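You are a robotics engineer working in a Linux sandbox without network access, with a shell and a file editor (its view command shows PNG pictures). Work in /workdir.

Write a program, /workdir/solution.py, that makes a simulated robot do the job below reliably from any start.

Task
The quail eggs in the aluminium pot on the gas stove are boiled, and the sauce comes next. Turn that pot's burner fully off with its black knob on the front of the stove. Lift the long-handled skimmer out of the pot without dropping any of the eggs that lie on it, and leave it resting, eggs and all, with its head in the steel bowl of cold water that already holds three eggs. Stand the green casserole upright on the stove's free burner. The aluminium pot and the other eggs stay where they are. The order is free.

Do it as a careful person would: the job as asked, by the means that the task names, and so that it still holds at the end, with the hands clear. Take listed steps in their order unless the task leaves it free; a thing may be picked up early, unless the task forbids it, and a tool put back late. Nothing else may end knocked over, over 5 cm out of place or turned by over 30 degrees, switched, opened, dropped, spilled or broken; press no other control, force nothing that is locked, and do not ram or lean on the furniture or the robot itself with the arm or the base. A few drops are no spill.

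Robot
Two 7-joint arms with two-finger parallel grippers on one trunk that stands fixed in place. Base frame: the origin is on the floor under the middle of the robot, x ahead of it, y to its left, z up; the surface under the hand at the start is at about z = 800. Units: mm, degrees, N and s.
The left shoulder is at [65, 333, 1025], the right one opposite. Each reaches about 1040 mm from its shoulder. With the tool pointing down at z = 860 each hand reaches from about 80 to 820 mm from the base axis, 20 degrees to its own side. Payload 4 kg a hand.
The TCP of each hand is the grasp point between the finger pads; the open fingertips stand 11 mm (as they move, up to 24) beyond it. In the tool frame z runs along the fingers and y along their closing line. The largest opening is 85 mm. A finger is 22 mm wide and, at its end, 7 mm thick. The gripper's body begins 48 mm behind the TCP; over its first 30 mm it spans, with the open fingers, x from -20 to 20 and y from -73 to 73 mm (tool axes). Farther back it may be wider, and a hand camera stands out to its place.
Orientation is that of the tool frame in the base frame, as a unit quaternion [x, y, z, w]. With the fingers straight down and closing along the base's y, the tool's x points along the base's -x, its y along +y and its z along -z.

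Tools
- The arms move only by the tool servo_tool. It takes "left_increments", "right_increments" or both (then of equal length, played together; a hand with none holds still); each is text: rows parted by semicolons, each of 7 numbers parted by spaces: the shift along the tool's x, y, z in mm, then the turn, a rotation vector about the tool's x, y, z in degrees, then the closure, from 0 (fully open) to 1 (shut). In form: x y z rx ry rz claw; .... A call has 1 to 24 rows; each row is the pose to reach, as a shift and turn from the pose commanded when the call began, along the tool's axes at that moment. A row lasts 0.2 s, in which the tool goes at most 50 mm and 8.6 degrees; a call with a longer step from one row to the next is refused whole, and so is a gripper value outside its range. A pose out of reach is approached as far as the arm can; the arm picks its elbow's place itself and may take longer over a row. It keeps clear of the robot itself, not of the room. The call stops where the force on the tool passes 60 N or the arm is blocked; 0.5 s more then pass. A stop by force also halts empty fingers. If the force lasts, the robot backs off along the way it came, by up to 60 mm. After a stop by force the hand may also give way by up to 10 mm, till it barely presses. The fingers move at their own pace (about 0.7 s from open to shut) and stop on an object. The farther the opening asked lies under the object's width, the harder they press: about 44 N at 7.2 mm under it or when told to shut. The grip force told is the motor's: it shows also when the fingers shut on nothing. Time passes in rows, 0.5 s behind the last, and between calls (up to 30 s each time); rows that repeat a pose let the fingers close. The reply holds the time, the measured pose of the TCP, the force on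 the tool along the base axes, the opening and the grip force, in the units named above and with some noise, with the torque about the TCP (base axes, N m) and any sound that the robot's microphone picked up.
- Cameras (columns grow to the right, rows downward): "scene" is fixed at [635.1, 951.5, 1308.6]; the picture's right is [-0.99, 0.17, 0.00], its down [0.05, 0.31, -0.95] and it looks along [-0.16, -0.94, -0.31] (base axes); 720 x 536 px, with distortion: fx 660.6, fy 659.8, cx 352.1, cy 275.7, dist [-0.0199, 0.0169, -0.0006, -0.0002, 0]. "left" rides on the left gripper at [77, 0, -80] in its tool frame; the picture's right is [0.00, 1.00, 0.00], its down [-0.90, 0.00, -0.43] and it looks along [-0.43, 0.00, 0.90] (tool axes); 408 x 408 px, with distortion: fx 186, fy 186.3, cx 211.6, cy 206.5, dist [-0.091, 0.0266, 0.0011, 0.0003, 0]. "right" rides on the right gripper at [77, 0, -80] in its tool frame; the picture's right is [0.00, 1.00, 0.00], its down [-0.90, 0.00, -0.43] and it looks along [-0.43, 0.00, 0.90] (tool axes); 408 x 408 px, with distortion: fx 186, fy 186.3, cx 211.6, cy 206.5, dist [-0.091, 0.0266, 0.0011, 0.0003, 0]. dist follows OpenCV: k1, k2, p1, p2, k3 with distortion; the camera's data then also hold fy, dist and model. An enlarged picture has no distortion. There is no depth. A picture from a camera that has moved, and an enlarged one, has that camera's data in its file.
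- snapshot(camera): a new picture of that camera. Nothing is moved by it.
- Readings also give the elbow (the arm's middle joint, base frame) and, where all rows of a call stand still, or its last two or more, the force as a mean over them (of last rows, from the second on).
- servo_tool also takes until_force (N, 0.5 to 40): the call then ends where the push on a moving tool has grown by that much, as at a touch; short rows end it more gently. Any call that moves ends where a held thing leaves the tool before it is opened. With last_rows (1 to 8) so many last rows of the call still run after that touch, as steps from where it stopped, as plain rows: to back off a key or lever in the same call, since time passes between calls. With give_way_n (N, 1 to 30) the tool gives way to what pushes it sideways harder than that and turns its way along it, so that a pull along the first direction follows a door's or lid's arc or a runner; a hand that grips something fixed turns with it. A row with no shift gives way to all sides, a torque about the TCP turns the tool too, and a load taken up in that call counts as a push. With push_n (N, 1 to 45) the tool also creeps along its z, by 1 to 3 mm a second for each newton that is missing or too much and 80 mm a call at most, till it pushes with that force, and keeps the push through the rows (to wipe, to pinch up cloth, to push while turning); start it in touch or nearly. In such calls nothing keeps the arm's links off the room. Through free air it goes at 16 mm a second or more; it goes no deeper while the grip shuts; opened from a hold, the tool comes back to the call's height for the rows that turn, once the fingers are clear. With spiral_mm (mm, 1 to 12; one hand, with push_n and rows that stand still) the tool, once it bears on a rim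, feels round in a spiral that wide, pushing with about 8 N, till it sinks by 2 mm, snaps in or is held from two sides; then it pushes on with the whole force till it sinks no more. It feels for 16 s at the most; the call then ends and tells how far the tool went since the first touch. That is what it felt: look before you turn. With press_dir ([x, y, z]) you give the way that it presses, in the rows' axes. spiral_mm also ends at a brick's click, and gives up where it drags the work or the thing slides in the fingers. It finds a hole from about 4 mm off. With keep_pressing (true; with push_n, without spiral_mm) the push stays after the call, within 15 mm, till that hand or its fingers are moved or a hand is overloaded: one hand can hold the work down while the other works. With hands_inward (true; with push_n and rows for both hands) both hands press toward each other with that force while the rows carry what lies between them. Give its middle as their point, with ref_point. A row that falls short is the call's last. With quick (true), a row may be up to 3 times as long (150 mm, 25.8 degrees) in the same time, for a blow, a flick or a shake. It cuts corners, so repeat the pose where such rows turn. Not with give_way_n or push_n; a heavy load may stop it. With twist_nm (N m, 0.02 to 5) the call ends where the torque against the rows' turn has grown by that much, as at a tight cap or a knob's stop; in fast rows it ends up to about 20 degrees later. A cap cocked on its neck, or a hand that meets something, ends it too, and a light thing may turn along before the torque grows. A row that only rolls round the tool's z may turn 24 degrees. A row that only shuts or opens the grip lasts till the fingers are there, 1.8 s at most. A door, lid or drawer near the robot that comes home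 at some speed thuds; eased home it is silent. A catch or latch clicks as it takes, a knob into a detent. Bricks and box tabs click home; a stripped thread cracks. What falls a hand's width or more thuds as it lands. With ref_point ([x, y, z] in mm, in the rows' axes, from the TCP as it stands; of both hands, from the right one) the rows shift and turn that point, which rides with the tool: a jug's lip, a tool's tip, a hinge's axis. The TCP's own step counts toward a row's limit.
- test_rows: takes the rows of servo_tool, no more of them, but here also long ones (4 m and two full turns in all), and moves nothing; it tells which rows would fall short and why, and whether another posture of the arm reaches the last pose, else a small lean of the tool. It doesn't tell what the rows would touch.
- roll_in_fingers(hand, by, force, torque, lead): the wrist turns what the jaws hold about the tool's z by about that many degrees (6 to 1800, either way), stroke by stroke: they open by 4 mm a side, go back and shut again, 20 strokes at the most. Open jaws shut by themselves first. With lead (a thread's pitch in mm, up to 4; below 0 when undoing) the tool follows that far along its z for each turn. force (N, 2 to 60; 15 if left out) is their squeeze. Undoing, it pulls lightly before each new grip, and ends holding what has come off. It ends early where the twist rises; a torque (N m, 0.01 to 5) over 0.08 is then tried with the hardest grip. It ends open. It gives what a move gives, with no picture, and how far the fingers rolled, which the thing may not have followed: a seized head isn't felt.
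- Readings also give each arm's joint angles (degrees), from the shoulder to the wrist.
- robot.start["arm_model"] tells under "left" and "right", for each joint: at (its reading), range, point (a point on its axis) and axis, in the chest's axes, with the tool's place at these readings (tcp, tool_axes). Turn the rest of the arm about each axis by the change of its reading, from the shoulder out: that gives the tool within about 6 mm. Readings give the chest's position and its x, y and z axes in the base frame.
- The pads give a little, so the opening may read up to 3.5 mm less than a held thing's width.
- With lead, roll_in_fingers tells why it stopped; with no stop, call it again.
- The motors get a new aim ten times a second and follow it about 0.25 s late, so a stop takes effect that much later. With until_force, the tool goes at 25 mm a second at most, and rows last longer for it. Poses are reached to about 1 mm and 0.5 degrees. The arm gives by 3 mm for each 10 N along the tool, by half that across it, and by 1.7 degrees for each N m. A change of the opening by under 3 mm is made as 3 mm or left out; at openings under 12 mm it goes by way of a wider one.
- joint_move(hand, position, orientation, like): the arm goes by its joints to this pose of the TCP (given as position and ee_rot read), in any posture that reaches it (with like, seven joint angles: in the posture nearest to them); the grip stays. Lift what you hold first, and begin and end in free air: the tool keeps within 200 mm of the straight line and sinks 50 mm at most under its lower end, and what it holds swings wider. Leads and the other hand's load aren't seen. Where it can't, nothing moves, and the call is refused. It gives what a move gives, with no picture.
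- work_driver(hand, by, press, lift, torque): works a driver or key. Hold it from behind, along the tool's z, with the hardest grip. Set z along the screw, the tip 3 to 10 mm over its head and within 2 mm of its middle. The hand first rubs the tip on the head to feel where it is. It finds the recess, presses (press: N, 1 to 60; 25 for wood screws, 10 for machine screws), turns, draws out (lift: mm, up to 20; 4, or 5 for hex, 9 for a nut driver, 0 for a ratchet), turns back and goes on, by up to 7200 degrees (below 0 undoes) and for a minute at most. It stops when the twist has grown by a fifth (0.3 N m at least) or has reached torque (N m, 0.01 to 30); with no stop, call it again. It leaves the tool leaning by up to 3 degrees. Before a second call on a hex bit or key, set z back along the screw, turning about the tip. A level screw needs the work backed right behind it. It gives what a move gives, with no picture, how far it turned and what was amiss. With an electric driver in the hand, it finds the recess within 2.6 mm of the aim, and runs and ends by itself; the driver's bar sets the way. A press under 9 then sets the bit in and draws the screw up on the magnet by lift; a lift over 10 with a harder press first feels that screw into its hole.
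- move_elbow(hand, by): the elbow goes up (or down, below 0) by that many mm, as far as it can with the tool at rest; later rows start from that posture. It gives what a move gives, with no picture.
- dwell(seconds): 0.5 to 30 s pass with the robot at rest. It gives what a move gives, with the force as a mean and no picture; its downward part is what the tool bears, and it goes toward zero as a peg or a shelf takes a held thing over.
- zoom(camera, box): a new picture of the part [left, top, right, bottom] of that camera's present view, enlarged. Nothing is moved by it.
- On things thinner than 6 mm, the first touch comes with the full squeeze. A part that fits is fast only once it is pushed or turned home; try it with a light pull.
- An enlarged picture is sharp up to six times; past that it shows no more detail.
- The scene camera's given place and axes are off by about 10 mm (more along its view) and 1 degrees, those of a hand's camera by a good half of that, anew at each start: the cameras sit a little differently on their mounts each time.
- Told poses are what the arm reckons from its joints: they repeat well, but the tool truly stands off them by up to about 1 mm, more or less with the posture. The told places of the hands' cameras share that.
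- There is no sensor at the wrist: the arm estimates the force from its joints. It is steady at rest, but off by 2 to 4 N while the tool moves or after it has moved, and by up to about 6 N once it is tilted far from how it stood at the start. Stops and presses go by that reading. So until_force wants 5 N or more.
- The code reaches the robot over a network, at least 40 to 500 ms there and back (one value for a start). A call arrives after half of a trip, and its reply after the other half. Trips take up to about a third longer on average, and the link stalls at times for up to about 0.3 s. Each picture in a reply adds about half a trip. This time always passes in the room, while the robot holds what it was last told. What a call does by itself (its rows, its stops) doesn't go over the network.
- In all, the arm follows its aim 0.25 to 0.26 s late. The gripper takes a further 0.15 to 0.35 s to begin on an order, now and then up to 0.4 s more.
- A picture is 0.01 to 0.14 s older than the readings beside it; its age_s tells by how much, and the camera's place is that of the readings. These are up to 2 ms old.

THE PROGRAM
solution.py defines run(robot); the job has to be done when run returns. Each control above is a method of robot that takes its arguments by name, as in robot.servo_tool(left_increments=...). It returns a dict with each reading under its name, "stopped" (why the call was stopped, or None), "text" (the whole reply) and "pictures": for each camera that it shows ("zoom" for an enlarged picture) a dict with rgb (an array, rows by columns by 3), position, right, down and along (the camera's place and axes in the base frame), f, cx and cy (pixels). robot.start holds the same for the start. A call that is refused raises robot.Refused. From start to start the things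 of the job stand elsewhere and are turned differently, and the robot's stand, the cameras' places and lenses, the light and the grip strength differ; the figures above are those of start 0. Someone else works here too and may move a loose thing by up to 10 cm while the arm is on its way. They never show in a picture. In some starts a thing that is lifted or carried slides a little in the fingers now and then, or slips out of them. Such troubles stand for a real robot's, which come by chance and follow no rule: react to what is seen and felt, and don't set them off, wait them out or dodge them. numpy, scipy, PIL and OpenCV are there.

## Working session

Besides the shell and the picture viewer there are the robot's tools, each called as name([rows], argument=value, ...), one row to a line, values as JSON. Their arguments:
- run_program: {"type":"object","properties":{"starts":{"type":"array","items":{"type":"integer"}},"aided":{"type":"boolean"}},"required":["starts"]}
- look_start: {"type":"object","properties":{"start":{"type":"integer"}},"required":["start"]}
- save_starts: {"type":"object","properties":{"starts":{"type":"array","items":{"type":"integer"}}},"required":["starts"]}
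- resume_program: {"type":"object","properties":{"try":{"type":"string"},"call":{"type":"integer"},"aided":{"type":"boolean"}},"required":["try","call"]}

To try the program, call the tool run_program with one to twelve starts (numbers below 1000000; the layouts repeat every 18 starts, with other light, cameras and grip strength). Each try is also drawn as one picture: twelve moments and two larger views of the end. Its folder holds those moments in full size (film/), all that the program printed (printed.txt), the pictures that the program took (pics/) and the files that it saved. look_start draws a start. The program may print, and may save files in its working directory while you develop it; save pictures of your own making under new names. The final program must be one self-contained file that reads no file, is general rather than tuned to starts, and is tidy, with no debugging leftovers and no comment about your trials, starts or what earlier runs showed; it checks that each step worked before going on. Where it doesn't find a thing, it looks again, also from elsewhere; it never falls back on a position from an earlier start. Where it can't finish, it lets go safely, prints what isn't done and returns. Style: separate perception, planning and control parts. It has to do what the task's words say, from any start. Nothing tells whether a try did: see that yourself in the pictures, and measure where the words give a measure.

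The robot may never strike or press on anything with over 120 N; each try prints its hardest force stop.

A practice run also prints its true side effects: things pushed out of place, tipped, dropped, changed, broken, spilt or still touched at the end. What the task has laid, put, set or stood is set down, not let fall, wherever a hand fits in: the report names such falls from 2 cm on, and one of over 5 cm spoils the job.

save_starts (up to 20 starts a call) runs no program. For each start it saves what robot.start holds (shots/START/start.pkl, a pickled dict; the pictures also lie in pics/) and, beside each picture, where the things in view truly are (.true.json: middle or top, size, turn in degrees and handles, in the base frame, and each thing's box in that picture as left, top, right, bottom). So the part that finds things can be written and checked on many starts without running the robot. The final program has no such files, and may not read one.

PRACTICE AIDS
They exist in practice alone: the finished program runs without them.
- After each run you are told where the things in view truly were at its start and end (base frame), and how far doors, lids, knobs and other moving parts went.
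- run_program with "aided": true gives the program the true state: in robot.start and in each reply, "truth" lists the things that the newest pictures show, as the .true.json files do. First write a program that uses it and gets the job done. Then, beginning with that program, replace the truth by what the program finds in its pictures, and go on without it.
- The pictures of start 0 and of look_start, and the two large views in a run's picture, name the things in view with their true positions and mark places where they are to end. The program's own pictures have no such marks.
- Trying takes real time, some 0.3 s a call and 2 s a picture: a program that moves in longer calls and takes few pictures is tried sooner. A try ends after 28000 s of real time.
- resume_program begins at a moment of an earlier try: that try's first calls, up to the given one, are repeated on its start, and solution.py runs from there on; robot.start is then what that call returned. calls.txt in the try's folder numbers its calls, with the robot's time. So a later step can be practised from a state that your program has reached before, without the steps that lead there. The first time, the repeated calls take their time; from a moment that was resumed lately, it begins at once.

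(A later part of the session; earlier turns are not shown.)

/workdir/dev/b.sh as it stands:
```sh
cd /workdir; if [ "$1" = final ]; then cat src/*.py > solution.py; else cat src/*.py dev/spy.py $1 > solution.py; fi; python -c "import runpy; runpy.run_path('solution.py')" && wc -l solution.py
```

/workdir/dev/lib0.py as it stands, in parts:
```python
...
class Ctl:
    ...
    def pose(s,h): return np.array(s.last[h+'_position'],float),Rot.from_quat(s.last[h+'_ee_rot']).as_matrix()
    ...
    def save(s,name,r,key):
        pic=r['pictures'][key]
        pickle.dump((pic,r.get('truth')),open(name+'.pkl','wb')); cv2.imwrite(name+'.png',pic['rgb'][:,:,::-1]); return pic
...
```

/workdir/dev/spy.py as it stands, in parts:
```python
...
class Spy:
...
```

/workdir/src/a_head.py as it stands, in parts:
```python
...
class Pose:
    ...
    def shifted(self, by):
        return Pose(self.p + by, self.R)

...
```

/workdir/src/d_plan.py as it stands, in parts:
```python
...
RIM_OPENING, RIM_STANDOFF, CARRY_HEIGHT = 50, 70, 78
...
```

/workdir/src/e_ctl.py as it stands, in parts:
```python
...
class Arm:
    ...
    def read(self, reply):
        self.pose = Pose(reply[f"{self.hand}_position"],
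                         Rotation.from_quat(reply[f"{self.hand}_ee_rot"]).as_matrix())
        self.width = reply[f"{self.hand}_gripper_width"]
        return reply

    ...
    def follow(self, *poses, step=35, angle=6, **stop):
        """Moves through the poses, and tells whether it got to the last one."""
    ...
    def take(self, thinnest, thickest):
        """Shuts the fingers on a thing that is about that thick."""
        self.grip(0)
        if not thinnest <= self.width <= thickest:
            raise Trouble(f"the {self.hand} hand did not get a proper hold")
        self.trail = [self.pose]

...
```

View /workdir/dev/m.jpg

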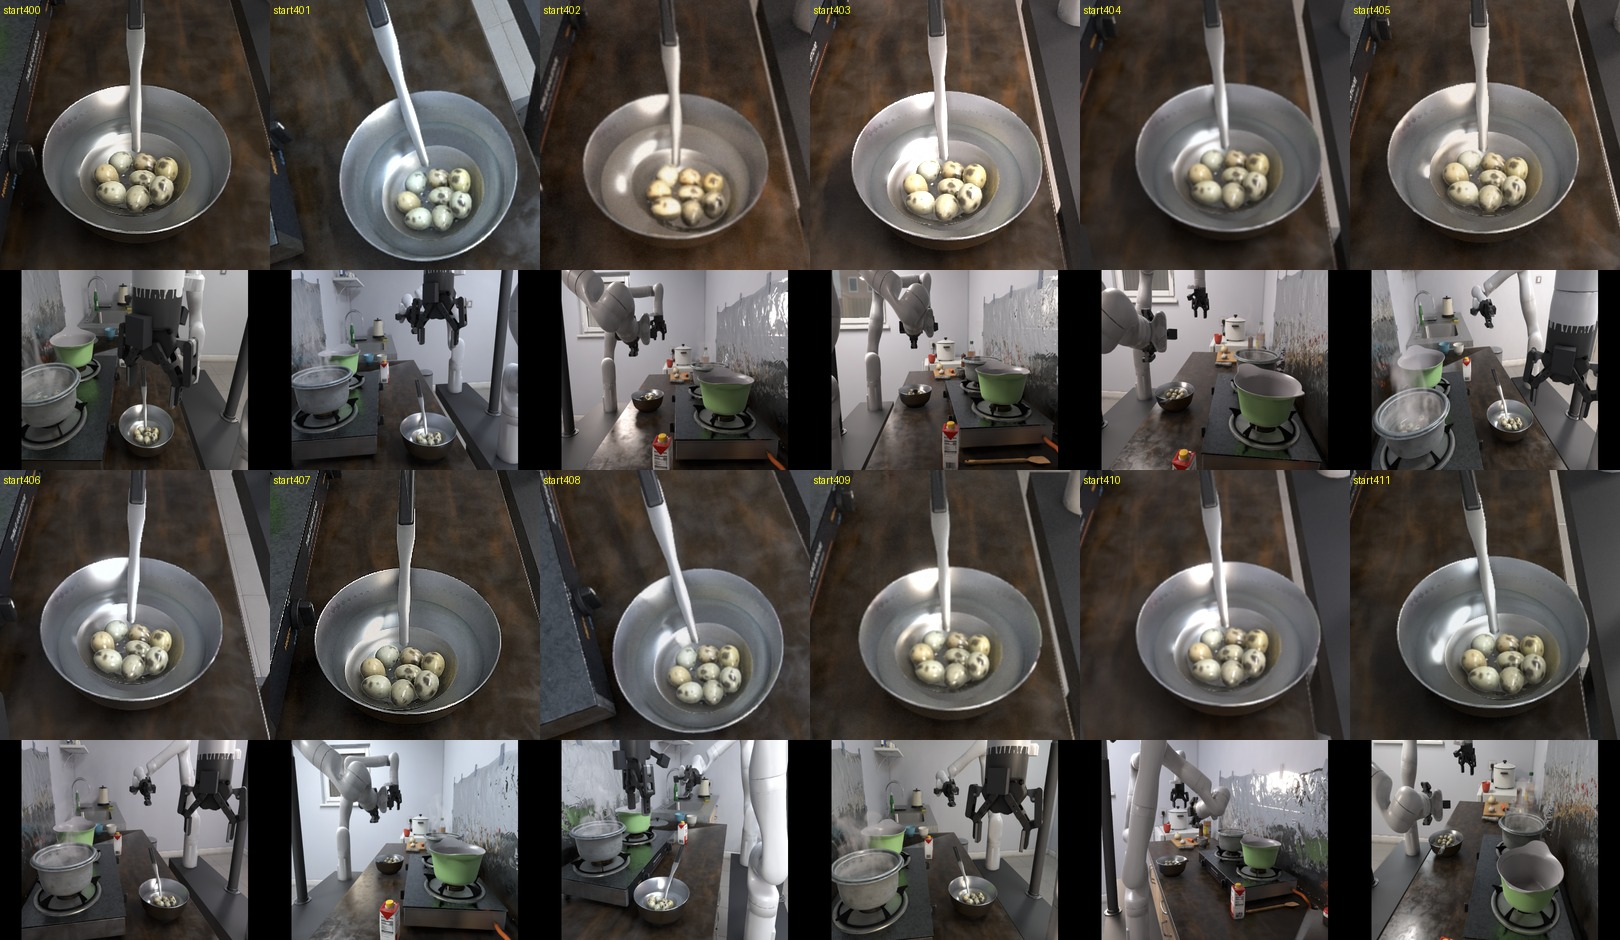

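View /workdir/dev/m2.jpg

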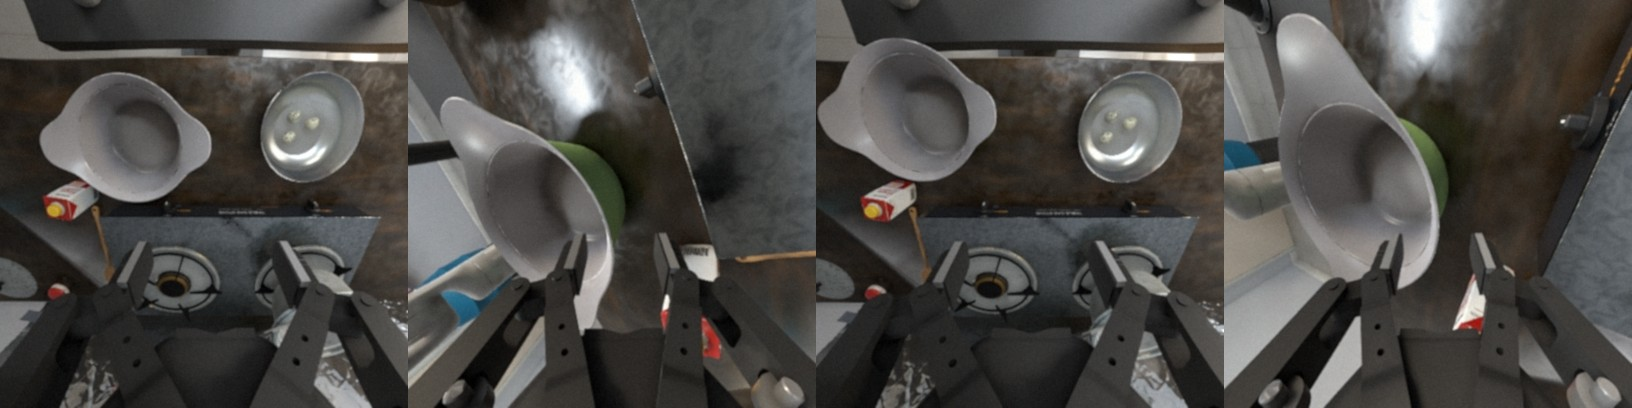

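run_program(starts=[412,413,414,415,416,417,73001,148813,290444,512007,777778,999983])

```text
start 412: the program ran to its end; ended at 314 s after 151 calls; force stops 0; side effects: none; picture: runs/043_start412/film.png
truly, at the start (base frame, mm): left burner knob middle [539.0, 200.0, 851.0], turned to 100.0 degrees (shut 0.0, open 160.0); skimmer middle [735.0, 113.0, 1042.0], turned -121.0 degrees; steel bowl middle [315.0, 22.0, 843.0], turned 55.0 degrees; green casserole middle [299.0, -312.0, 865.0], turned 92.0 degrees; right burner top [765.0, -168.0, 928.0], turned -90.0 degrees; right burner knob middle [539.0, -168.0, 851.0], turned to 0.0 degrees (shut 0.0, open 160.0); lid middle [510.0, -400.0, 931.0], turned -100.0 degrees; single cream carton middle [510.0, -400.0, 866.0], turned -100.0 degrees
truly, at the end (base frame, mm): left burner knob middle [539.0, 200.0, 851.0], turned to 0.0 degrees (shut 0.0, open 160.0); skimmer middle [323.0, -83.0, 898.0], turned -87.0 degrees; steel bowl middle [315.0, 22.0, 843.0], turned 55.0 degrees; green casserole middle [767.0, -174.0, 993.0], turned -91.0 degrees; lid middle [510.0, -400.0, 931.0], turned -100.0 degrees; single cream carton middle [510.0, -400.0, 866.0], turned -100.0 degrees; right burner knob middle [539.0, -168.0, 851.0], turned to 0.0 degrees (shut 0.0, open 160.0)
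truly, parts that move: left burner knob turns from 0 (shut) to 160 (open) degrees: 100 at the start, -0 to 100 on the way, 0 at the end; right burner knob turns from 0 (shut) to 160 (open) degrees: 0 at the start, 0 to 0 on the way, 0 at the end; top counter unit drawer slides from 0 (shut) to 475 (open) mm: 0 at the start, 0 to 0 on the way, 0 at the end
Letting go and backing off: the left hand did not get through.
Letting go and backing off: the left hand did not get through.
Letting go and backing off: the left hand did not get through.
Letting go and backing off: the left hand did not get through.
Letting go and backing off: the left hand did not get through.
Not done: turning the burner off (the left hand did not get through).
Done: standing the casserole on the free burner.
Done: laying the skimmer in the bowl.

start 413: the program ran to its end; ended at 200 s after 91 calls; force stops 0; side effects: none; picture: runs/043_start413/film.png
truly, at the start (base frame, mm): left burner knob middle [539.0, 150.0, 851.0], turned to 100.0 degrees (shut 0.0, open 160.0); skimmer middle [735.0, 63.0, 1042.0], turned -121.0 degrees; steel bowl middle [358.0, 129.0, 843.0], turned 178.0 degrees; green casserole middle [340.0, -206.0, 865.0], turned -70.0 degrees; right burner top [765.0, -218.0, 928.0], turned -90.0 degrees; right burner knob middle [539.0, -218.0, 851.0], turned to 0.0 degrees (shut 0.0, open 160.0); lid middle [510.0, -450.0, 931.0], turned -100.0 degrees; quail egg middle [758.0, 172.0, 981.0], turned 59.0 degrees; aluminium pot middle [765.0, 150.0, 984.0], turned -90.0 degrees
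truly, at the end (base frame, mm): left burner knob middle [539.0, 150.0, 851.0], turned to 0.0 degrees (shut 0.0, open 160.0); skimmer middle [369.0, 39.0, 892.0], turned -85.0 degrees; steel bowl middle [358.0, 129.0, 843.0], turned 178.0 degrees; green casserole middle [769.0, -220.0, 993.0], turned 90.0 degrees; right burner knob middle [539.0, -218.0, 851.0], turned to 0.0 degrees (shut 0.0, open 160.0); lid middle [510.0, -450.0, 931.0], turned -100.0 degrees; single cream carton middle [510.0, -450.0, 866.0], turned -100.0 degrees
truly, parts that move: left burner knob turns from 0 (shut) to 160 (open) degrees: 100 at the start, -0 to 100 on the way, 0 at the end; right burner knob turns from 0 (shut) to 160 (open) degrees: 0 at the start, 0 to 0 on the way, 0 at the end
Done: turning the burner off.
Done: standing the casserole on the free burner.
Done: laying the skimmer in the bowl.

start 414: the program ran to its end; ended at 222 s after 98 calls; force stops 0; side effects: none; picture: runs/043_start414/film.png
truly, at the start (base frame, mm): left burner knob middle [539.0, 200.0, 851.0], turned to 100.0 degrees (shut 0.0, open 160.0); skimmer middle [735.0, 113.0, 1042.0], turned -121.0 degrees; steel bowl middle [412.0, 269.0, 843.0], turned -97.0 degrees; green casserole middle [352.0, -67.0, 865.0], turned -110.0 degrees; right burner top [765.0, -168.0, 928.0], turned -90.0 degrees; right burner knob middle [539.0, -168.0, 851.0], turned to 0.0 degrees (shut 0.0, open 160.0); aluminium pot middle [765.0, 200.0, 984.0], turned -90.0 degrees; quail egg middle [795.0, 177.0, 979.0], turned -162.0 degrees; pan support middle [765.0, 187.0, 910.0], turned -90.0 degrees; lid middle [510.0, -400.0, 931.0], turned -100.0 degrees
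truly, at the end (base frame, mm): left burner knob middle [539.0, 200.0, 851.0], turned to 0.0 degrees (shut 0.0, open 160.0); skimmer middle [400.0, 169.0, 897.0], turned -91.0 degrees; steel bowl middle [404.0, 271.0, 843.0], turned -97.0 degrees; green casserole middle [767.0, -170.0, 993.0], turned 90.0 degrees; quail egg middle [402.0, 323.0, 856.0], turned 68.0 degrees; quail egg middle [430.0, 314.0, 858.0], turned -15.0 degrees; quail egg middle [375.0, 315.0, 859.0], turned 68.0 degrees; right burner knob middle [539.0, -168.0, 851.0], turned to 0.0 degrees (shut 0.0, open 160.0); quail egg middle [436.0, 289.0, 853.0], turned 133.0 degrees; quail egg middle [395.0, 295.0, 849.0], turned -27.0 degrees; quail egg middle [369.0, 284.0, 852.0], turned 84.0 degrees; quail egg middle [422.0, 263.0, 848.0], turned -129.0 degrees; quail egg middle [392.0, 269.0, 844.0], turned 147.0 degrees; lid middle [510.0, -400.0, 931.0], turned -100.0 degrees
truly, parts that move: left burner knob turns from 0 (shut) to 160 (open) degrees: 100 at the start, -0 to 100 on the way, 0 at the end; right burner knob turns from 0 (shut) to 160 (open) degrees: 0 at the start, 0 to 0 on the way, 0 at the end
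Done: turning the burner off.
Done: standing the casserole on the free burner.
Done: laying the skimmer in the bowl.

start 415: the program ran to its end; ended at 190 s after 95 calls; force stops 0; side effects: none; picture: runs/043_start415/film.png
truly, at the start (base frame, mm): left burner knob middle [539.0, 200.0, 851.0], turned to 100.0 degrees (shut 0.0, open 160.0); skimmer middle [735.0, 113.0, 1042.0], turned -121.0 degrees; steel bowl middle [327.0, 101.0, 843.0], turned -144.0 degrees; green casserole middle [370.0, -228.0, 865.0], turned 0.0 degrees; right burner top [765.0, -168.0, 928.0], turned -90.0 degrees; right burner knob middle [539.0, -168.0, 851.0], turned to 0.0 degrees (shut 0.0, open 160.0); lid middle [510.0, -400.0, 931.0], turned -100.0 degrees; single cream carton middle [510.0, -400.0, 866.0], turned -100.0 degrees; burner cap middle [765.0, -168.0, 908.0], turned -90.0 degrees; pan support middle [772.0, -178.0, 910.0], turned -54.0 degrees
truly, at the end (base frame, mm): left burner knob middle [539.0, 200.0, 851.0], turned to 0.0 degrees (shut 0.0, open 160.0); skimmer middle [334.0, 12.0, 893.0], turned -82.0 degrees; steel bowl middle [327.0, 101.0, 843.0], turned -144.0 degrees; green casserole middle [767.0, -167.0, 993.0], turned -90.0 degrees; lid middle [510.0, -400.0, 931.0], turned -100.0 degrees; right burner knob middle [539.0, -168.0, 851.0], turned to 0.0 degrees (shut 0.0, open 160.0); single cream carton middle [510.0, -400.0, 866.0], turned -100.0 degrees
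truly, parts that move: left burner knob turns from 0 (shut) to 160 (open) degrees: 100 at the start, 0 to 100 on the way, 0 at the end; right burner knob turns from 0 (shut) to 160 (open) degrees: 0 at the start, 0 to 0 on the way, 0 at the end
Done: turning the burner off.
Done: standing the casserole on the free burner.
Done: laying the skimmer in the bowl.

start 416: the program ran to its end; ended at 190 s after 92 calls; force stops 0; side effects: none; picture: runs/043_start416/film.png
truly, at the start (base frame, mm): left burner knob middle [589.0, 150.0, 851.0], turned to 100.0 degrees (shut 0.0, open 160.0); skimmer middle [785.0, 63.0, 1042.0], turned -121.0 degrees; steel bowl middle [403.0, 271.0, 843.0], turned -93.0 degrees; green casserole middle [382.0, -185.0, 865.0], turned -3.0 degrees; right burner top [815.0, -218.0, 928.0], turned -90.0 degrees; right burner knob middle [589.0, -218.0, 851.0], turned to 0.0 degrees (shut 0.0, open 160.0); aluminium pot middle [815.0, 150.0, 984.0], turned -90.0 degrees; lid middle [560.0, -450.0, 931.0], turned -100.0 degrees
truly, at the end (base frame, mm): left burner knob middle [589.0, 150.0, 851.0], turned to 0.0 degrees (shut 0.0, open 160.0); skimmer middle [400.0, 167.0, 897.0], turned -90.0 degrees; steel bowl middle [403.0, 271.0, 843.0], turned -93.0 degrees; green casserole middle [817.0, -214.0, 993.0], turned -95.0 degrees; quail egg middle [398.0, 320.0, 855.0], turned 70.0 degrees; quail egg middle [426.0, 312.0, 857.0], turned -10.0 degrees; quail egg middle [372.0, 311.0, 859.0], turned 76.0 degrees; quail egg middle [433.0, 287.0, 852.0], turned 139.0 degrees; quail egg middle [391.0, 291.0, 848.0], turned -20.0 degrees; quail egg middle [365.0, 281.0, 852.0], turned 87.0 degrees;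 quail egg middle [418.0, 262.0, 848.0], turned -129.0 degrees; quail egg middle [389.0, 266.0, 844.0], turned 150.0 degrees; right burner knob middle [589.0, -218.0, 851.0], turned to 0.0 degrees (shut 0.0, open 160.0)
truly, parts that move: left burner knob turns from 0 (shut) to 160 (open) degrees: 100 at the start, -0 to 100 on the way, 0 at the end; right burner knob turns from 0 (shut) to 160 (open) degrees: 0 at the start, 0 to 0 on the way, 0 at the end; top counter unit drawer slides from 0 (shut) to 475 (open) mm: 0 at the start, 0 to 0 on the way, 0 at the end; second counter unit drawer slides from 0 (shut) to 475 (open) mm: 0 at the start, 0 to 0 on the way, 0 at the end
Done: turning the burner off.
Done: standing the casserole on the free burner.
Done: laying the skimmer in the bowl.

start 417: the program ran to its end; ended at 178 s after 91 calls; force stops 0; side effects: none; picture: runs/043_start417/film.png
truly, at the start (base frame, mm): left burner knob middle [539.0, 250.0, 851.0], turned to 100.0 degrees (shut 0.0, open 160.0); skimmer middle [735.0, 163.0, 1042.0], turned -121.0 degrees; steel bowl middle [374.0, 371.0, 843.0], turned 180.0 degrees; green casserole middle [339.0, -126.0, 865.0], turned -83.0 degrees; right burner top [765.0, -118.0, 928.0], turned -90.0 degrees; right burner knob middle [539.0, -118.0, 851.0], turned to 0.0 degrees (shut 0.0, open 160.0); burner cap middle [765.0, -118.0, 908.0], turned -90.0 degrees; pan support middle [772.0, -128.0, 910.0], turned -54.0 degrees; lid middle [510.0, -350.0, 931.0], turned -100.0 degrees; gas stove middle [736.0, 60.0, 855.0], turned -90.0 degrees; aluminium pot middle [765.0, 250.0, 984.0], turned -90.0 degrees; quail egg middle [772.0, 246.0, 975.0], turned 122.0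 degrees; quail egg middle [758.0, 272.0, 981.0], turned 59.0 degrees; quail egg middle [795.0, 227.0, 979.0], turned -162.0 degrees; single cream carton middle [510.0, -350.0, 866.0], turned -100.0 degrees
truly, at the end (base frame, mm): left burner knob middle [539.0, 250.0, 851.0], turned to 0.0 degrees (shut 0.0, open 160.0); skimmer middle [379.0, 282.0, 892.0], turned -86.0 degrees; steel bowl middle [374.0, 371.0, 843.0], turned 180.0 degrees; green casserole middle [765.0, -121.0, 993.0], turned 90.0 degrees; quail egg middle [395.0, 428.0, 850.0], turned -5.0 degrees; quail egg middle [366.0, 433.0, 849.0], turned 75.0 degrees; quail egg middle [340.0, 424.0, 853.0], turned 80.0 degrees; quail egg middle [403.0, 404.0, 846.0], turned 148.0 degrees; quail egg middle [361.0, 404.0, 843.0], turned -14.0 degrees; quail egg middle [335.0, 392.0, 848.0], turned 91.0 degrees; quail egg middle [390.0, 377.0, 842.0], turned -123.0 degrees; quail egg middle [360.0, 379.0, 839.0], turned 155.0 degrees; right burner knob middle [539.0, -118.0, 851.0], turned to 0.0 degrees (shut 0.0, open 160.0)
truly, parts that move: left burner knob turns from 0 (shut) to 160 (open) degrees: 100 at the start, -0 to 100 on the way, 0 at the end; right burner knob turns from 0 (shut) to 160 (open) degrees: 0 at the start, 0 to 0 on the way, 0 at the end; top counter unit drawer slides from 0 (shut) to 475 (open) mm: 0 at the start, 0 to 0 on the way, 0 at the end; second counter unit drawer slides from 0 (shut) to 475 (open) mm: 0 at the start, 0 to 0 on the way, 0 at the end
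Done: turning the burner off.
Done: standing the casserole on the free burner.
Done: laying the skimmer in the bowl.

start 73001: the program ran to its end; ended at 201 s after 98 calls; force stops 0; side effects: none; picture: runs/043_start73001/film.png
truly, at the start (base frame, mm): left burner knob middle [539.0, 250.0, 851.0], turned to 100.0 degrees (shut 0.0, open 160.0); skimmer middle [735.0, 163.0, 1042.0], turned -121.0 degrees; steel bowl middle [418.0, 305.0, 843.0], turned -7.0 degrees; green casserole middle [316.0, -153.0, 865.0], turned 102.0 degrees; right burner top [765.0, -118.0, 928.0], turned -90.0 degrees; quail egg middle [758.0, 272.0, 981.0], turned 59.0 degrees; aluminium pot middle [765.0, 250.0, 984.0], turned -90.0 degrees; quail egg middle [772.0, 246.0, 975.0], turned 122.0 degrees; right burner knob middle [539.0, -118.0, 851.0], turned to 0.0 degrees (shut 0.0, open 160.0); quail egg middle [777.0, 297.0, 985.0], turned 59.0 degrees; quail egg middle [787.0, 270.0, 975.0], turned -60.0 degrees; quail egg middle [795.0, 227.0, 979.0], turned -162.0 degrees; burner cap middle [765.0, 250.0, 908.0], turned -90.0 degrees; pan support middle [765.0, 237.0, 910.0], turned -90.0 degrees; quail egg middle [810.0, 290.0, 980.0], turned 39.0 degrees; lid middle [510.0, -350.0, 931.0], turned -100.0 degrees
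truly, at the end (base frame, mm): left burner knob middle [539.0, 250.0, 851.0], turned to 0.0 degrees (shut 0.0, open 160.0); skimmer middle [404.0, 221.0, 892.0], turned -88.0 degrees; steel bowl middle [402.0, 307.0, 843.0], turned -8.0 degrees; green casserole middle [767.0, -120.0, 993.0], turned -90.0 degrees; quail egg middle [395.0, 375.0, 857.0], turned 75.0 degrees; quail egg middle [424.0, 368.0, 857.0], turned -5.0 degrees; quail egg middle [370.0, 366.0, 860.0], turned 77.0 degrees; quail egg middle [431.0, 343.0, 852.0], turned 145.0 degrees; quail egg middle [390.0, 346.0, 849.0], turned -19.0 degrees; quail egg middle [363.0, 335.0, 853.0], turned 89.0 degrees; quail egg middle [417.0, 318.0, 846.0], turned -127.0 degrees; right burner knob middle [539.0, -118.0, 851.0], turned to 0.0 degrees (shut 0.0, open 160.0); quail egg middle [388.0, 321.0, 844.0], turned 152.0 degrees; lid middle [510.0, -350.0, 931.0], turned -100.0 degrees
truly, parts that move: left burner knob turns from 0 (shut) to 160 (open) degrees: 100 at the start, -0 to 100 on the way, 0 at the end; right burner knob turns from 0 (shut) to 160 (open) degrees: 0 at the start, 0 to 0 on the way, 0 at the end; top counter unit drawer slides from 0 (shut) to 475 (open) mm: 0 at the start, 0 to 0 on the way, 0 at the end; second counter unit drawer slides from 0 (shut) to 475 (open) mm: 0 at the start, 0 to 0 on the way, 0 at the end
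Done: turning the burner off.
Done: standing the casserole on the free burner.
Done: laying the skimmer in the bowl.

start 148813: the program ran to its end; ended at 394 s after 187 calls; force stops 0; side effects: cream tipped; cream was pushed out of place; picture: runs/043_start148813/film.png
truly, at the start (base frame, mm): left burner knob middle [539.0, 200.0, 851.0], turned to 100.0 degrees (shut 0.0, open 160.0); skimmer middle [735.0, 113.0, 1042.0], turned -121.0 degrees; steel bowl middle [348.0, 197.0, 843.0], turned 123.0 degrees; green casserole middle [318.0, -358.0, 865.0], turned -81.0 degrees; right burner top [765.0, -168.0, 928.0], turned -90.0 degrees; right burner knob middle [539.0, -168.0, 851.0], turned to 0.0 degrees (shut 0.0, open 160.0); lid middle [510.0, -400.0, 931.0], turned -100.0 degrees; single cream carton middle [510.0, -400.0, 866.0], turned -100.0 degrees
truly, at the end (base frame, mm): left burner knob middle [539.0, 200.0, 851.0], turned to 0.0 degrees (shut 0.0, open 160.0); skimmer middle [358.0, 93.0, 897.0], turned -86.0 degrees; steel bowl middle [348.0, 197.0, 843.0], turned 123.0 degrees; green casserole middle [456.0, -402.0, 865.0], turned -109.0 degrees; right burner top [765.0, -168.0, 928.0], turned -90.0 degrees; right burner knob middle [539.0, -168.0, 851.0], turned to 0.0 degrees (shut 0.0, open 160.0); quail egg middle [372.0, 239.0, 856.0], turned -6.0 degrees; quail egg middle [343.0, 245.0, 856.0], turned 74.0 degrees; quail egg middle [317.0, 235.0, 860.0], turned 81.0 degrees; quail egg middle [380.0, 215.0, 851.0], turned 147.0 degrees; quail egg middle [339.0, 216.0, 849.0], turned -14.0 degrees; quail egg middle [313.0, 203.0, 854.0], turned 93.0 degrees; quail egg middle [368.0, 188.0, 848.0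], turned -125.0 degrees
truly, parts that move: left burner knob turns from 0 (shut) to 160 (open) degrees: 100 at the start, -0 to 100 on the way, 0 at the end; right burner knob turns from 0 (shut) to 160 (open) degrees: 0 at the start, 0 to 0 on the way, 0 at the end
Done: turning the burner off.
Letting go and backing off: it slipped out of the right hand.
Letting go and backing off: the casserole was lost from sight.
Letting go and backing off: the casserole was not seen.
Letting go and backing off: the casserole was not seen.
Letting go and backing off: the casserole was not seen.
Not done: standing the casserole on the free burner (the casserole was not seen).
Done: laying the skimmer in the bowl.

start 290444: the program ran to its end; ended at 194 s after 99 calls; force stops 0; side effects: none; picture: runs/043_start290444/film.png
truly, at the start (base frame, mm): left burner knob middle [539.0, 250.0, 851.0], turned to 100.0 degrees (shut 0.0, open 160.0); skimmer middle [735.0, 163.0, 1042.0], turned -121.0 degrees; steel bowl middle [314.0, 266.0, 843.0], turned 138.0 degrees; green casserole middle [332.0, -255.0, 865.0], turned 89.0 degrees; right burner top [765.0, -118.0, 928.0], turned -90.0 degrees; right burner knob middle [539.0, -118.0, 851.0], turned to 0.0 degrees (shut 0.0, open 160.0); lid middle [510.0, -350.0, 931.0], turned -100.0 degrees; single cream carton middle [510.0, -350.0, 866.0], turned -100.0 degrees
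truly, at the end (base frame, mm): left burner knob middle [539.0, 250.0, 851.0], turned to 0.0 degrees (shut 0.0, open 160.0); skimmer middle [329.0, 164.0, 898.0], turned -85.0 degrees; steel bowl middle [314.0, 266.0, 843.0], turned 138.0 degrees; green casserole middle [767.0, -119.0, 993.0], turned -62.0 degrees; quail egg middle [337.0, 309.0, 854.0], turned -4.0 degrees; right burner knob middle [539.0, -118.0, 851.0], turned to 0.0 degrees (shut 0.0, open 160.0); quail egg middle [308.0, 315.0, 855.0], turned 77.0 degrees; quail egg middle [283.0, 304.0, 861.0], turned 81.0 degrees; quail egg middle [345.0, 286.0, 849.0], turned 146.0 degrees; quail egg middle [304.0, 286.0, 849.0], turned -15.0 degrees; lid middle [510.0, -350.0, 931.0], turned -100.0 degrees; quail egg middle [333.0, 258.0, 846.0], turned -124.0 degrees; quail egg middle [279.0, 273.0, 855.0], turned 94.0 degrees; quail egg middle [303.0, 260.0, 845.0], turned 157.0 degrees
truly, parts that move: left burner knob turns from 0 (shut) to 160 (open) degrees: 100 at the start, -0 to 100 on the way, 0 at the end; right burner knob turns from 0 (shut) to 160 (open) degrees: 0 at the start, 0 to 0 on the way, 0 at the end
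Done: turning the burner off.
Done: standing the casserole on the free burner.
Done: laying the skimmer in the bowl.

start 512007: the program ran to its end; ended at 261 s after 128 calls; force stops 1, the hardest at 61 N; side effects: none; picture: runs/043_start512007/film.png
truly, at the start (base frame, mm): left burner knob middle [539.0, 150.0, 851.0], turned to 100.0 degrees (shut 0.0, open 160.0); skimmer middle [735.0, 63.0, 1042.0], turned -121.0 degrees; steel bowl middle [321.0, 250.0, 843.0], turned 10.0 degrees; green casserole middle [365.0, -107.0, 865.0], turned 93.0 degrees; right burner top [765.0, -218.0, 928.0], turned -90.0 degrees; right burner knob middle [539.0, -218.0, 851.0], turned to 0.0 degrees (shut 0.0, open 160.0); lid middle [510.0, -450.0, 931.0], turned -100.0 degrees; single cream carton middle [510.0, -450.0, 866.0], turned -100.0 degrees; burner cap middle [765.0, -218.0, 908.0], turned -90.0 degrees; pan support middle [772.0, -228.0, 910.0], turned -54.0 degrees; gas stove middle [736.0, -40.0, 855.0], turned -90.0 degrees
truly, at the end (base frame, mm): left burner knob middle [540.0, 150.0, 851.0], turned to 0.0 degrees (shut 0.0, open 160.0); skimmer middle [335.0, 148.0, 897.0], turned -81.0 degrees; steel bowl middle [321.0, 250.0, 843.0], turned 10.0 degrees; green casserole middle [767.0, -221.0, 993.0], turned -90.0 degrees; quail egg middle [339.0, 295.0, 860.0], turned -5.0 degrees; quail egg middle [310.0, 299.0, 859.0], turned 80.0 degrees; quail egg middle [349.0, 272.0, 855.0], turned 146.0 degrees; right burner knob middle [540.0, -218.0, 851.0], turned to 0.0 degrees (shut 0.0, open 160.0); quail egg middle [285.0, 287.0, 862.0], turned 86.0 degrees; quail egg middle [308.0, 270.0, 851.0], turned -13.0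 degrees; quail egg middle [339.0, 244.0, 850.0], turned -121.0 degrees; quail egg middle [283.0, 255.0, 855.0], turned 97.0 degrees; quail egg middle [309.0, 245.0, 846.0], turned 159.0 degrees
truly, parts that move: left burner knob turns from 0 (shut) to 160 (open) degrees: 100 at the start, 0 to 100 on the way, 0 at the end; right burner knob turns from 0 (shut) to 160 (open) degrees: 0 at the start, 0 to 0 on the way, 0 at the end
Done: turning the burner off.
Letting go and backing off: the right hand did not get through.
Done: standing the casserole on the free burner.
Done: laying the skimmer in the bowl.

start 777778: the program ran to its end; ended at 182 s after 92 calls; force stops 0; side effects: none; picture: runs/043_start777778/film.png
truly, at the start (base frame, mm): left burner knob middle [539.0, 200.0, 851.0], turned to 100.0 degrees (shut 0.0, open 160.0); skimmer middle [735.0, 113.0, 1042.0], turned -121.0 degrees; steel bowl middle [315.0, 22.0, 843.0], turned 55.0 degrees; green casserole middle [299.0, -312.0, 865.0], turned 92.0 degrees; right burner top [765.0, -168.0, 928.0], turned -90.0 degrees; lid middle [510.0, -400.0, 931.0], turned -100.0 degrees; right burner knob middle [539.0, -168.0, 851.0], turned to 0.0 degrees (shut 0.0, open 160.0); single cream carton middle [510.0, -400.0, 866.0], turned -100.0 degrees
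truly, at the end (base frame, mm): left burner knob middle [539.0, 200.0, 851.0], turned to 0.0 degrees (shut 0.0, open 160.0); skimmer middle [322.0, -80.0, 897.0], turned -87.0 degrees; steel bowl middle [315.0, 22.0, 843.0], turned 55.0 degrees; green casserole middle [769.0, -172.0, 993.0], turned -90.0 degrees; lid middle [510.0, -400.0, 931.0], turned -100.0 degrees; single cream carton middle [510.0, -400.0, 866.0], turned -100.0 degrees; right burner knob middle [539.0, -168.0, 851.0], turned to 0.0 degrees (shut 0.0, open 160.0)
truly, parts that move: left burner knob turns from 0 (shut) to 160 (open) degrees: 100 at the start, -0 to 100 on the way, 0 at the end; right burner knob turns from 0 (shut) to 160 (open) degrees: 0 at the start, 0 to 0 on the way, 0 at the end
Done: turning the burner off.
Done: standing the casserole on the free burner.
Done: laying the skimmer in the bowl.

start 999983: the program ran to its end; ended at 206 s after 98 calls; force stops 0; side effects: none; picture: runs/043_start999983/film.png
truly, at the start (base frame, mm): left burner knob middle [539.0, 250.0, 851.0], turned to 100.0 degrees (shut 0.0, open 160.0); skimmer middle [735.0, 163.0, 1042.0], turned -121.0 degrees; steel bowl middle [418.0, 305.0, 843.0], turned -7.0 degrees; green casserole middle [316.0, -153.0, 865.0], turned 102.0 degrees; right burner top [765.0, -118.0, 928.0], turned -90.0 degrees; right burner knob middle [539.0, -118.0, 851.0], turned to 0.0 degrees (shut 0.0, open 160.0); lid middle [510.0, -350.0, 931.0], turned -100.0 degrees; burner cap middle [765.0, -118.0, 908.0], turned -90.0 degrees; pan support middle [772.0, -128.0, 910.0], turned -54.0 degrees; gas stove middle [736.0, 60.0, 855.0], turned -90.0 degrees; single cream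 carton middle [510.0, -350.0, 866.0], turned -100.0 degrees; quail egg middle [758.0, 272.0, 981.0], turned 59.0 degrees
truly, at the end (base frame, mm): left burner knob middle [539.0, 250.0, 851.0], turned to 0.0 degrees (shut 0.0, open 160.0); skimmer middle [404.0, 214.0, 893.0], turned -96.0 degrees; steel bowl middle [403.0, 307.0, 843.0], turned -7.0 degrees; green casserole middle [768.0, -121.0, 993.0], turned -90.0 degrees; quail egg middle [390.0, 362.0, 860.0], turned 71.0 degrees; quail egg middle [417.0, 368.0, 857.0], turned 66.0 degrees; quail egg middle [445.0, 357.0, 858.0], turned -14.0 degrees; quail egg middle [408.0, 340.0, 849.0], turned -22.0 degrees; quail egg middle [448.0, 332.0, 852.0], turned 135.0 degrees; quail egg middle [380.0, 333.0, 853.0], turned 82.0 degrees; right burner knob middle [539.0, -118.0, 851.0], turned to 0.0 degrees (shut 0.0, open 160.0); quail egg middle [402.0, 316.0, 845.0], turned 144.0 degrees; quail egg middle [431.0, 308.0, 847.0], turned -135.0 degrees; lid middle [510.0, -350.0, 931.0], turned -100.0 degrees
truly, parts that move: left burner knob turns from 0 (shut) to 160 (open) degrees: 100 at the start, -0 to 100 on the way, 0 at the end; right burner knob turns from 0 (shut) to 160 (open) degrees: 0 at the start, 0 to 0 on the way, 0 at the end
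Done: turning the burner off.
Done: standing the casserole on the free burner.
Done: laying the skimmer in the bowl.
```

```bash
cd /workdir && cut -c1-210 runs/043_start148813/calls.txt | sed -n 44,70p; ls runs/043_start148813/pics/*.png | xargs -n1 basename | tr '\n' ' '; python3 - <<'EOF'
import glob
from PIL import Image
Z=sorted(glob.glob('/workdir/runs/043_start148813/pics/*_right.png'))[7:15]
print(Z)
W=Image.new('RGB',(1632,816))
for i,f in enumerate(Z): W.paste(Image.open(f),(i%4*408,i//4*408))
W.save('/workdir/dev/m2.jpg',quality=90)
EOF
```

```text
44 84.2 s servo_tool
45 85.0 s servo_tool
46 85.8 s joint_move
47 86.7 s servo_tool
48 87.9 s servo_tool
49 89.1 s servo_tool
50 90.3 s servo_tool
51 92.3 s servo_tool
52 93.6 s servo_tool
53 97.7 s joint_move
54 99.1 s servo_tool
55 99.9 s servo_tool
56 100.7 s servo_tool
57 101.6 s joint_move
58 102.4 s servo_tool
59 103.2 s servo_tool
60 103.3 s snapshot
61 111.2 s servo_tool
62 111.3 s snapshot
63 119.7 s servo_tool
64 119.8 s snapshot
65 126.6 s test_rows
66 130.0 s servo_tool
67 130.2 s snapshot
68 132.7 s servo_tool
69 133.5 s servo_tool
70 134.3 s joint_move
000_left.png 000_right.png 000_scene.png 007_right.png 009_right.png 012_right.png 014_right.png 018_zoom.png 022_right.png 037_right.png 045_right.png 049_right.png 075_right.png 078_right.png 081_right.png 085_right.png 102_right.png 105_right.png 108_right.png 112_right.png 128_right.png 131_right.png 133_right.png 137_right.png 152_right.png 155_right.png 157_right.png 161_right.png 172_left.png 174_left.png 177_zoom.png 180_zoom.png 183_zoom.png 190_left.png 192_left.png 194_zoom.png 199_left.png 203_left.png 205_left.png 207_zoom.png 212_left.png 214_left.png 220_zoom.png ['/workdir/runs/043_start148813/pics/045_right.png', '/workdir/runs/043_start148813/pics/049_right.png',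 '/workdir/runs/043_start148813/pics/075_right.png', '/workdir/runs/043_start148813/pics/078_right.png', '/workdir/runs/043_start148813/pics/081_right.png', '/workdir/runs/043_start148813/pics/085_right.png', '/workdir/runs/043_start148813/pics/102_right.png', '/workdir/runs/043_start148813/pics/105_right.png']
```

View /workdir/dev/m2.jpg

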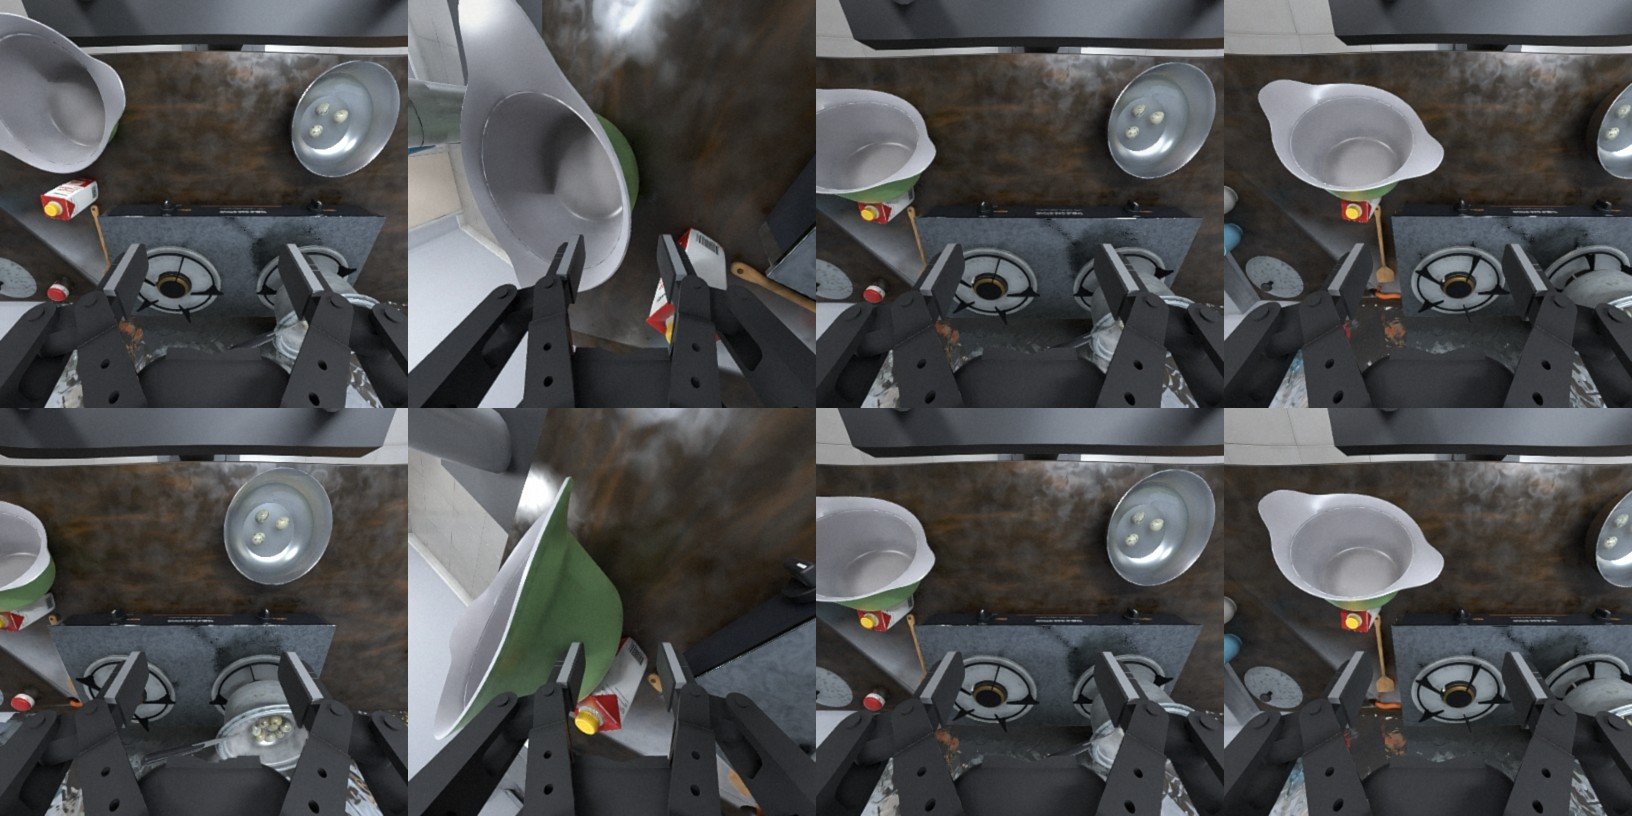

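```bash
cd /workdir && sed -n 33,47p runs/043_start148813/calls.txt; ls runs/043_start148813/film; cat > /tmp/probe.py <<'EOF'
def run(robot):
    s=robot.start
    print(s['text'][:1500])
EOF
cat dev/pg.sh; cat dev/probe_pot.py | head -30
```

```text
33 58.5 s joint_move
34 59.3 s servo_tool
35 60.1 s servo_tool
36 60.2 s snapshot
37 67.2 s test_rows
38 71.2 s servo_tool
39 71.3 s snapshot
40 76.6 s servo_tool
41 78.2 s servo_tool
42 80.2 s servo_tool
43 83.4 s servo_tool
44 84.2 s servo_tool
45 85.0 s servo_tool
46 85.8 s joint_move
47 86.7 s servo_tool
00_0s.png
01_22s.png
02_47s.png
03_67s.png
04_89s.png
05_111s.png
06_141s.png
07_173s.png
08_205s.png
09_258s.png
10_332s.png
11_394s.png
cd /workdir; python3 - "$1" <<'PY'
import sys
open('dev/probe_grip.py','w').write(open('dev/probe_grip.tpl').read().replace('#BODY','    '+sys.argv[1]))
PY
sh dev/b.sh dev/probe_grip.py

def run(robot):
    global _log
    _log=open('dbg.txt','w'); r=Spy(robot)
    def arm(h,op):
        a=Arm.__new__(Arm); a.robot,a.hand,a.trail,a.mount=r,h,[],np.zeros(6); a.read(rep); a.opening=op
        a.lens=View(robot.snapshot(camera=h)['pictures'][h],a.mount,85); a.camera=a.pose.inverse()@a.lens.told; return a
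    rep=robot.dwell(seconds=0.5); R=arm('right',45); L=arm('left',85)
    pot=np.array([765,200,940.])
    L.aim(gaze([480,380,1330],pot,-Z)); L.aim(gaze([690,270,1300],pot,-X-Y))
    def eggs(tag):
        L.zoom(pot,140); t=robot.snapshot(camera='left').get('truth',[])
        print(tag,'tool',R.pose.p.round(1).tolist(),R.width,[(x['centre'],x['yaw'],x['tilt'],x['foot_top_z']) for x in t if x['name']=='skimmer'])
        print('   low',sorted([int(c) for c in x['centre']] for x in t if 'egg' in x['name'] and x['centre'][2]<960 and x['centre'][0]>600))
        print('   hi ',sorted([int(c) for c in x['centre']] for x in t if 'egg' in x['name'] and x['centre'][2]>=960))
    g=R.pose
    eggs('open'); R.grip(20); eggs('20'); R.take(8,14); eggs('shut')
    R.move(g.shifted(Z*20),step=3); eggs('+20'); R.move(g.shifted(Z*115),step=8); eggs('+115'); robot.dwell(seconds=10); eggs('later')
```

View /workdir/runs/043_start148813/film.png

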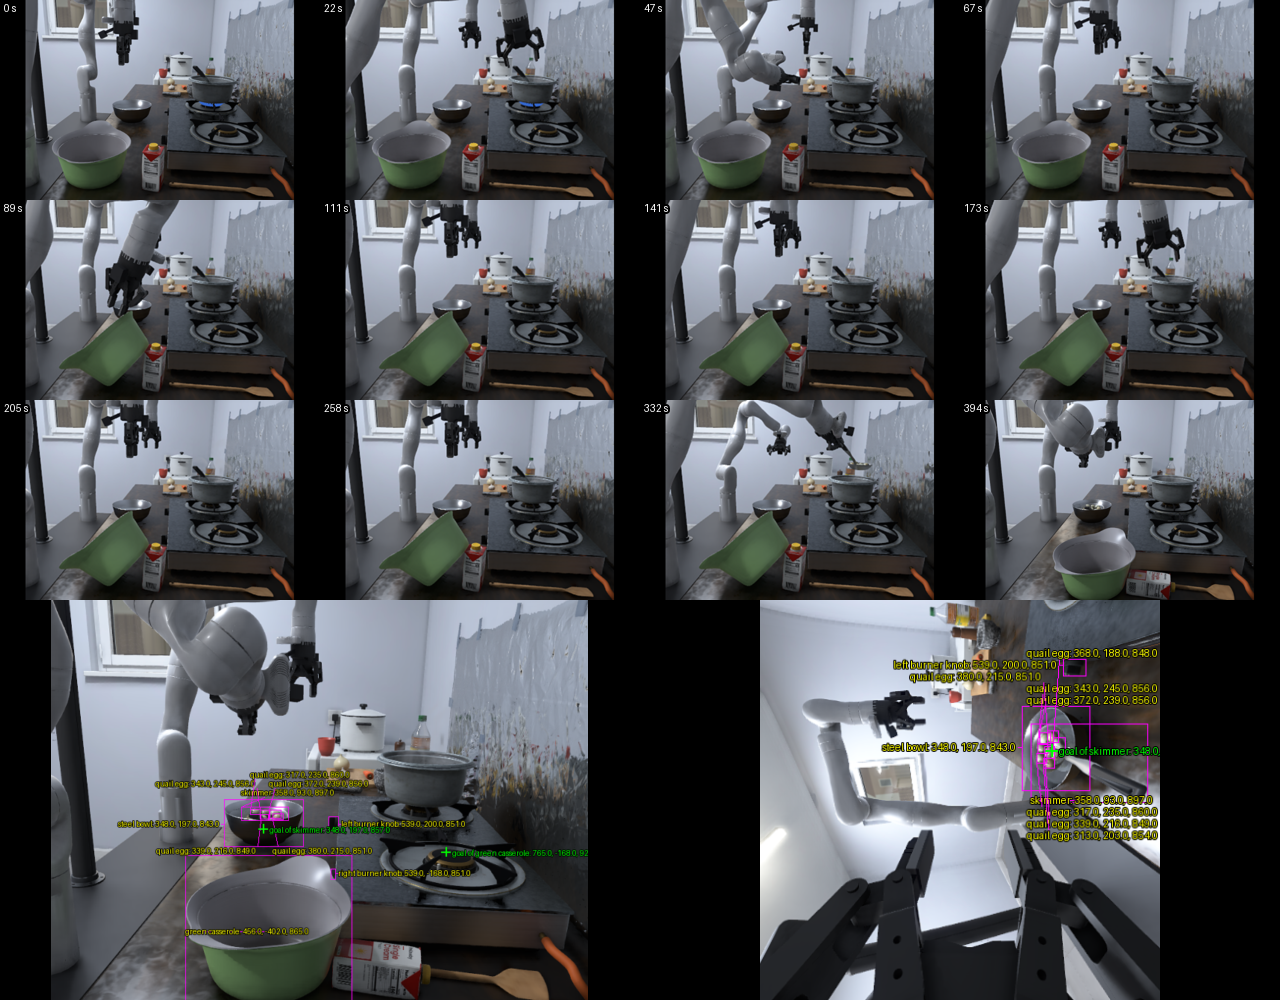

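```bash
cd /workdir && cat > dev/probe_slip.py <<'EOF'

def run(robot):
    global _log
    _log=open('dbg.txt','w'); r=Spy(robot)
    rep=robot.dwell(seconds=0.5)
    a=Arm.__new__(Arm); a.robot,a.hand,a.trail,a.mount=r,'right',[],np.zeros(6); a.read(rep); a.opening=RIM_OPENING
    def tell(tag):
        t=robot.snapshot(camera='scene').get('truth',[]); d=robot.dwell(seconds=0.5)
        print(tag,a.pose.p.round(1).tolist(),'w',d['right_gripper_width'],'g',d['right_grasp_force'],'F',d['right_force'],'M',d['right_moment'],[(x['centre'],x['yaw'],x['tilt'],x['foot_top_z']) for x in t if 'casserole' in x['name']])
    print(a.pose.R.round(2).tolist())
    tell('open'); a.take(3.5,16); tell('shut'); g=a.pose
    for z in (15,40,60,80,100,130,170,206):
        ok=a.follow(g.shifted(Z*z),step=6); tell('+%d %s'%(z,ok))
        if not a.holding: break
EOF
sh dev/b.sh dev/probe_slip.py
```

```text
1197 solution.py
```

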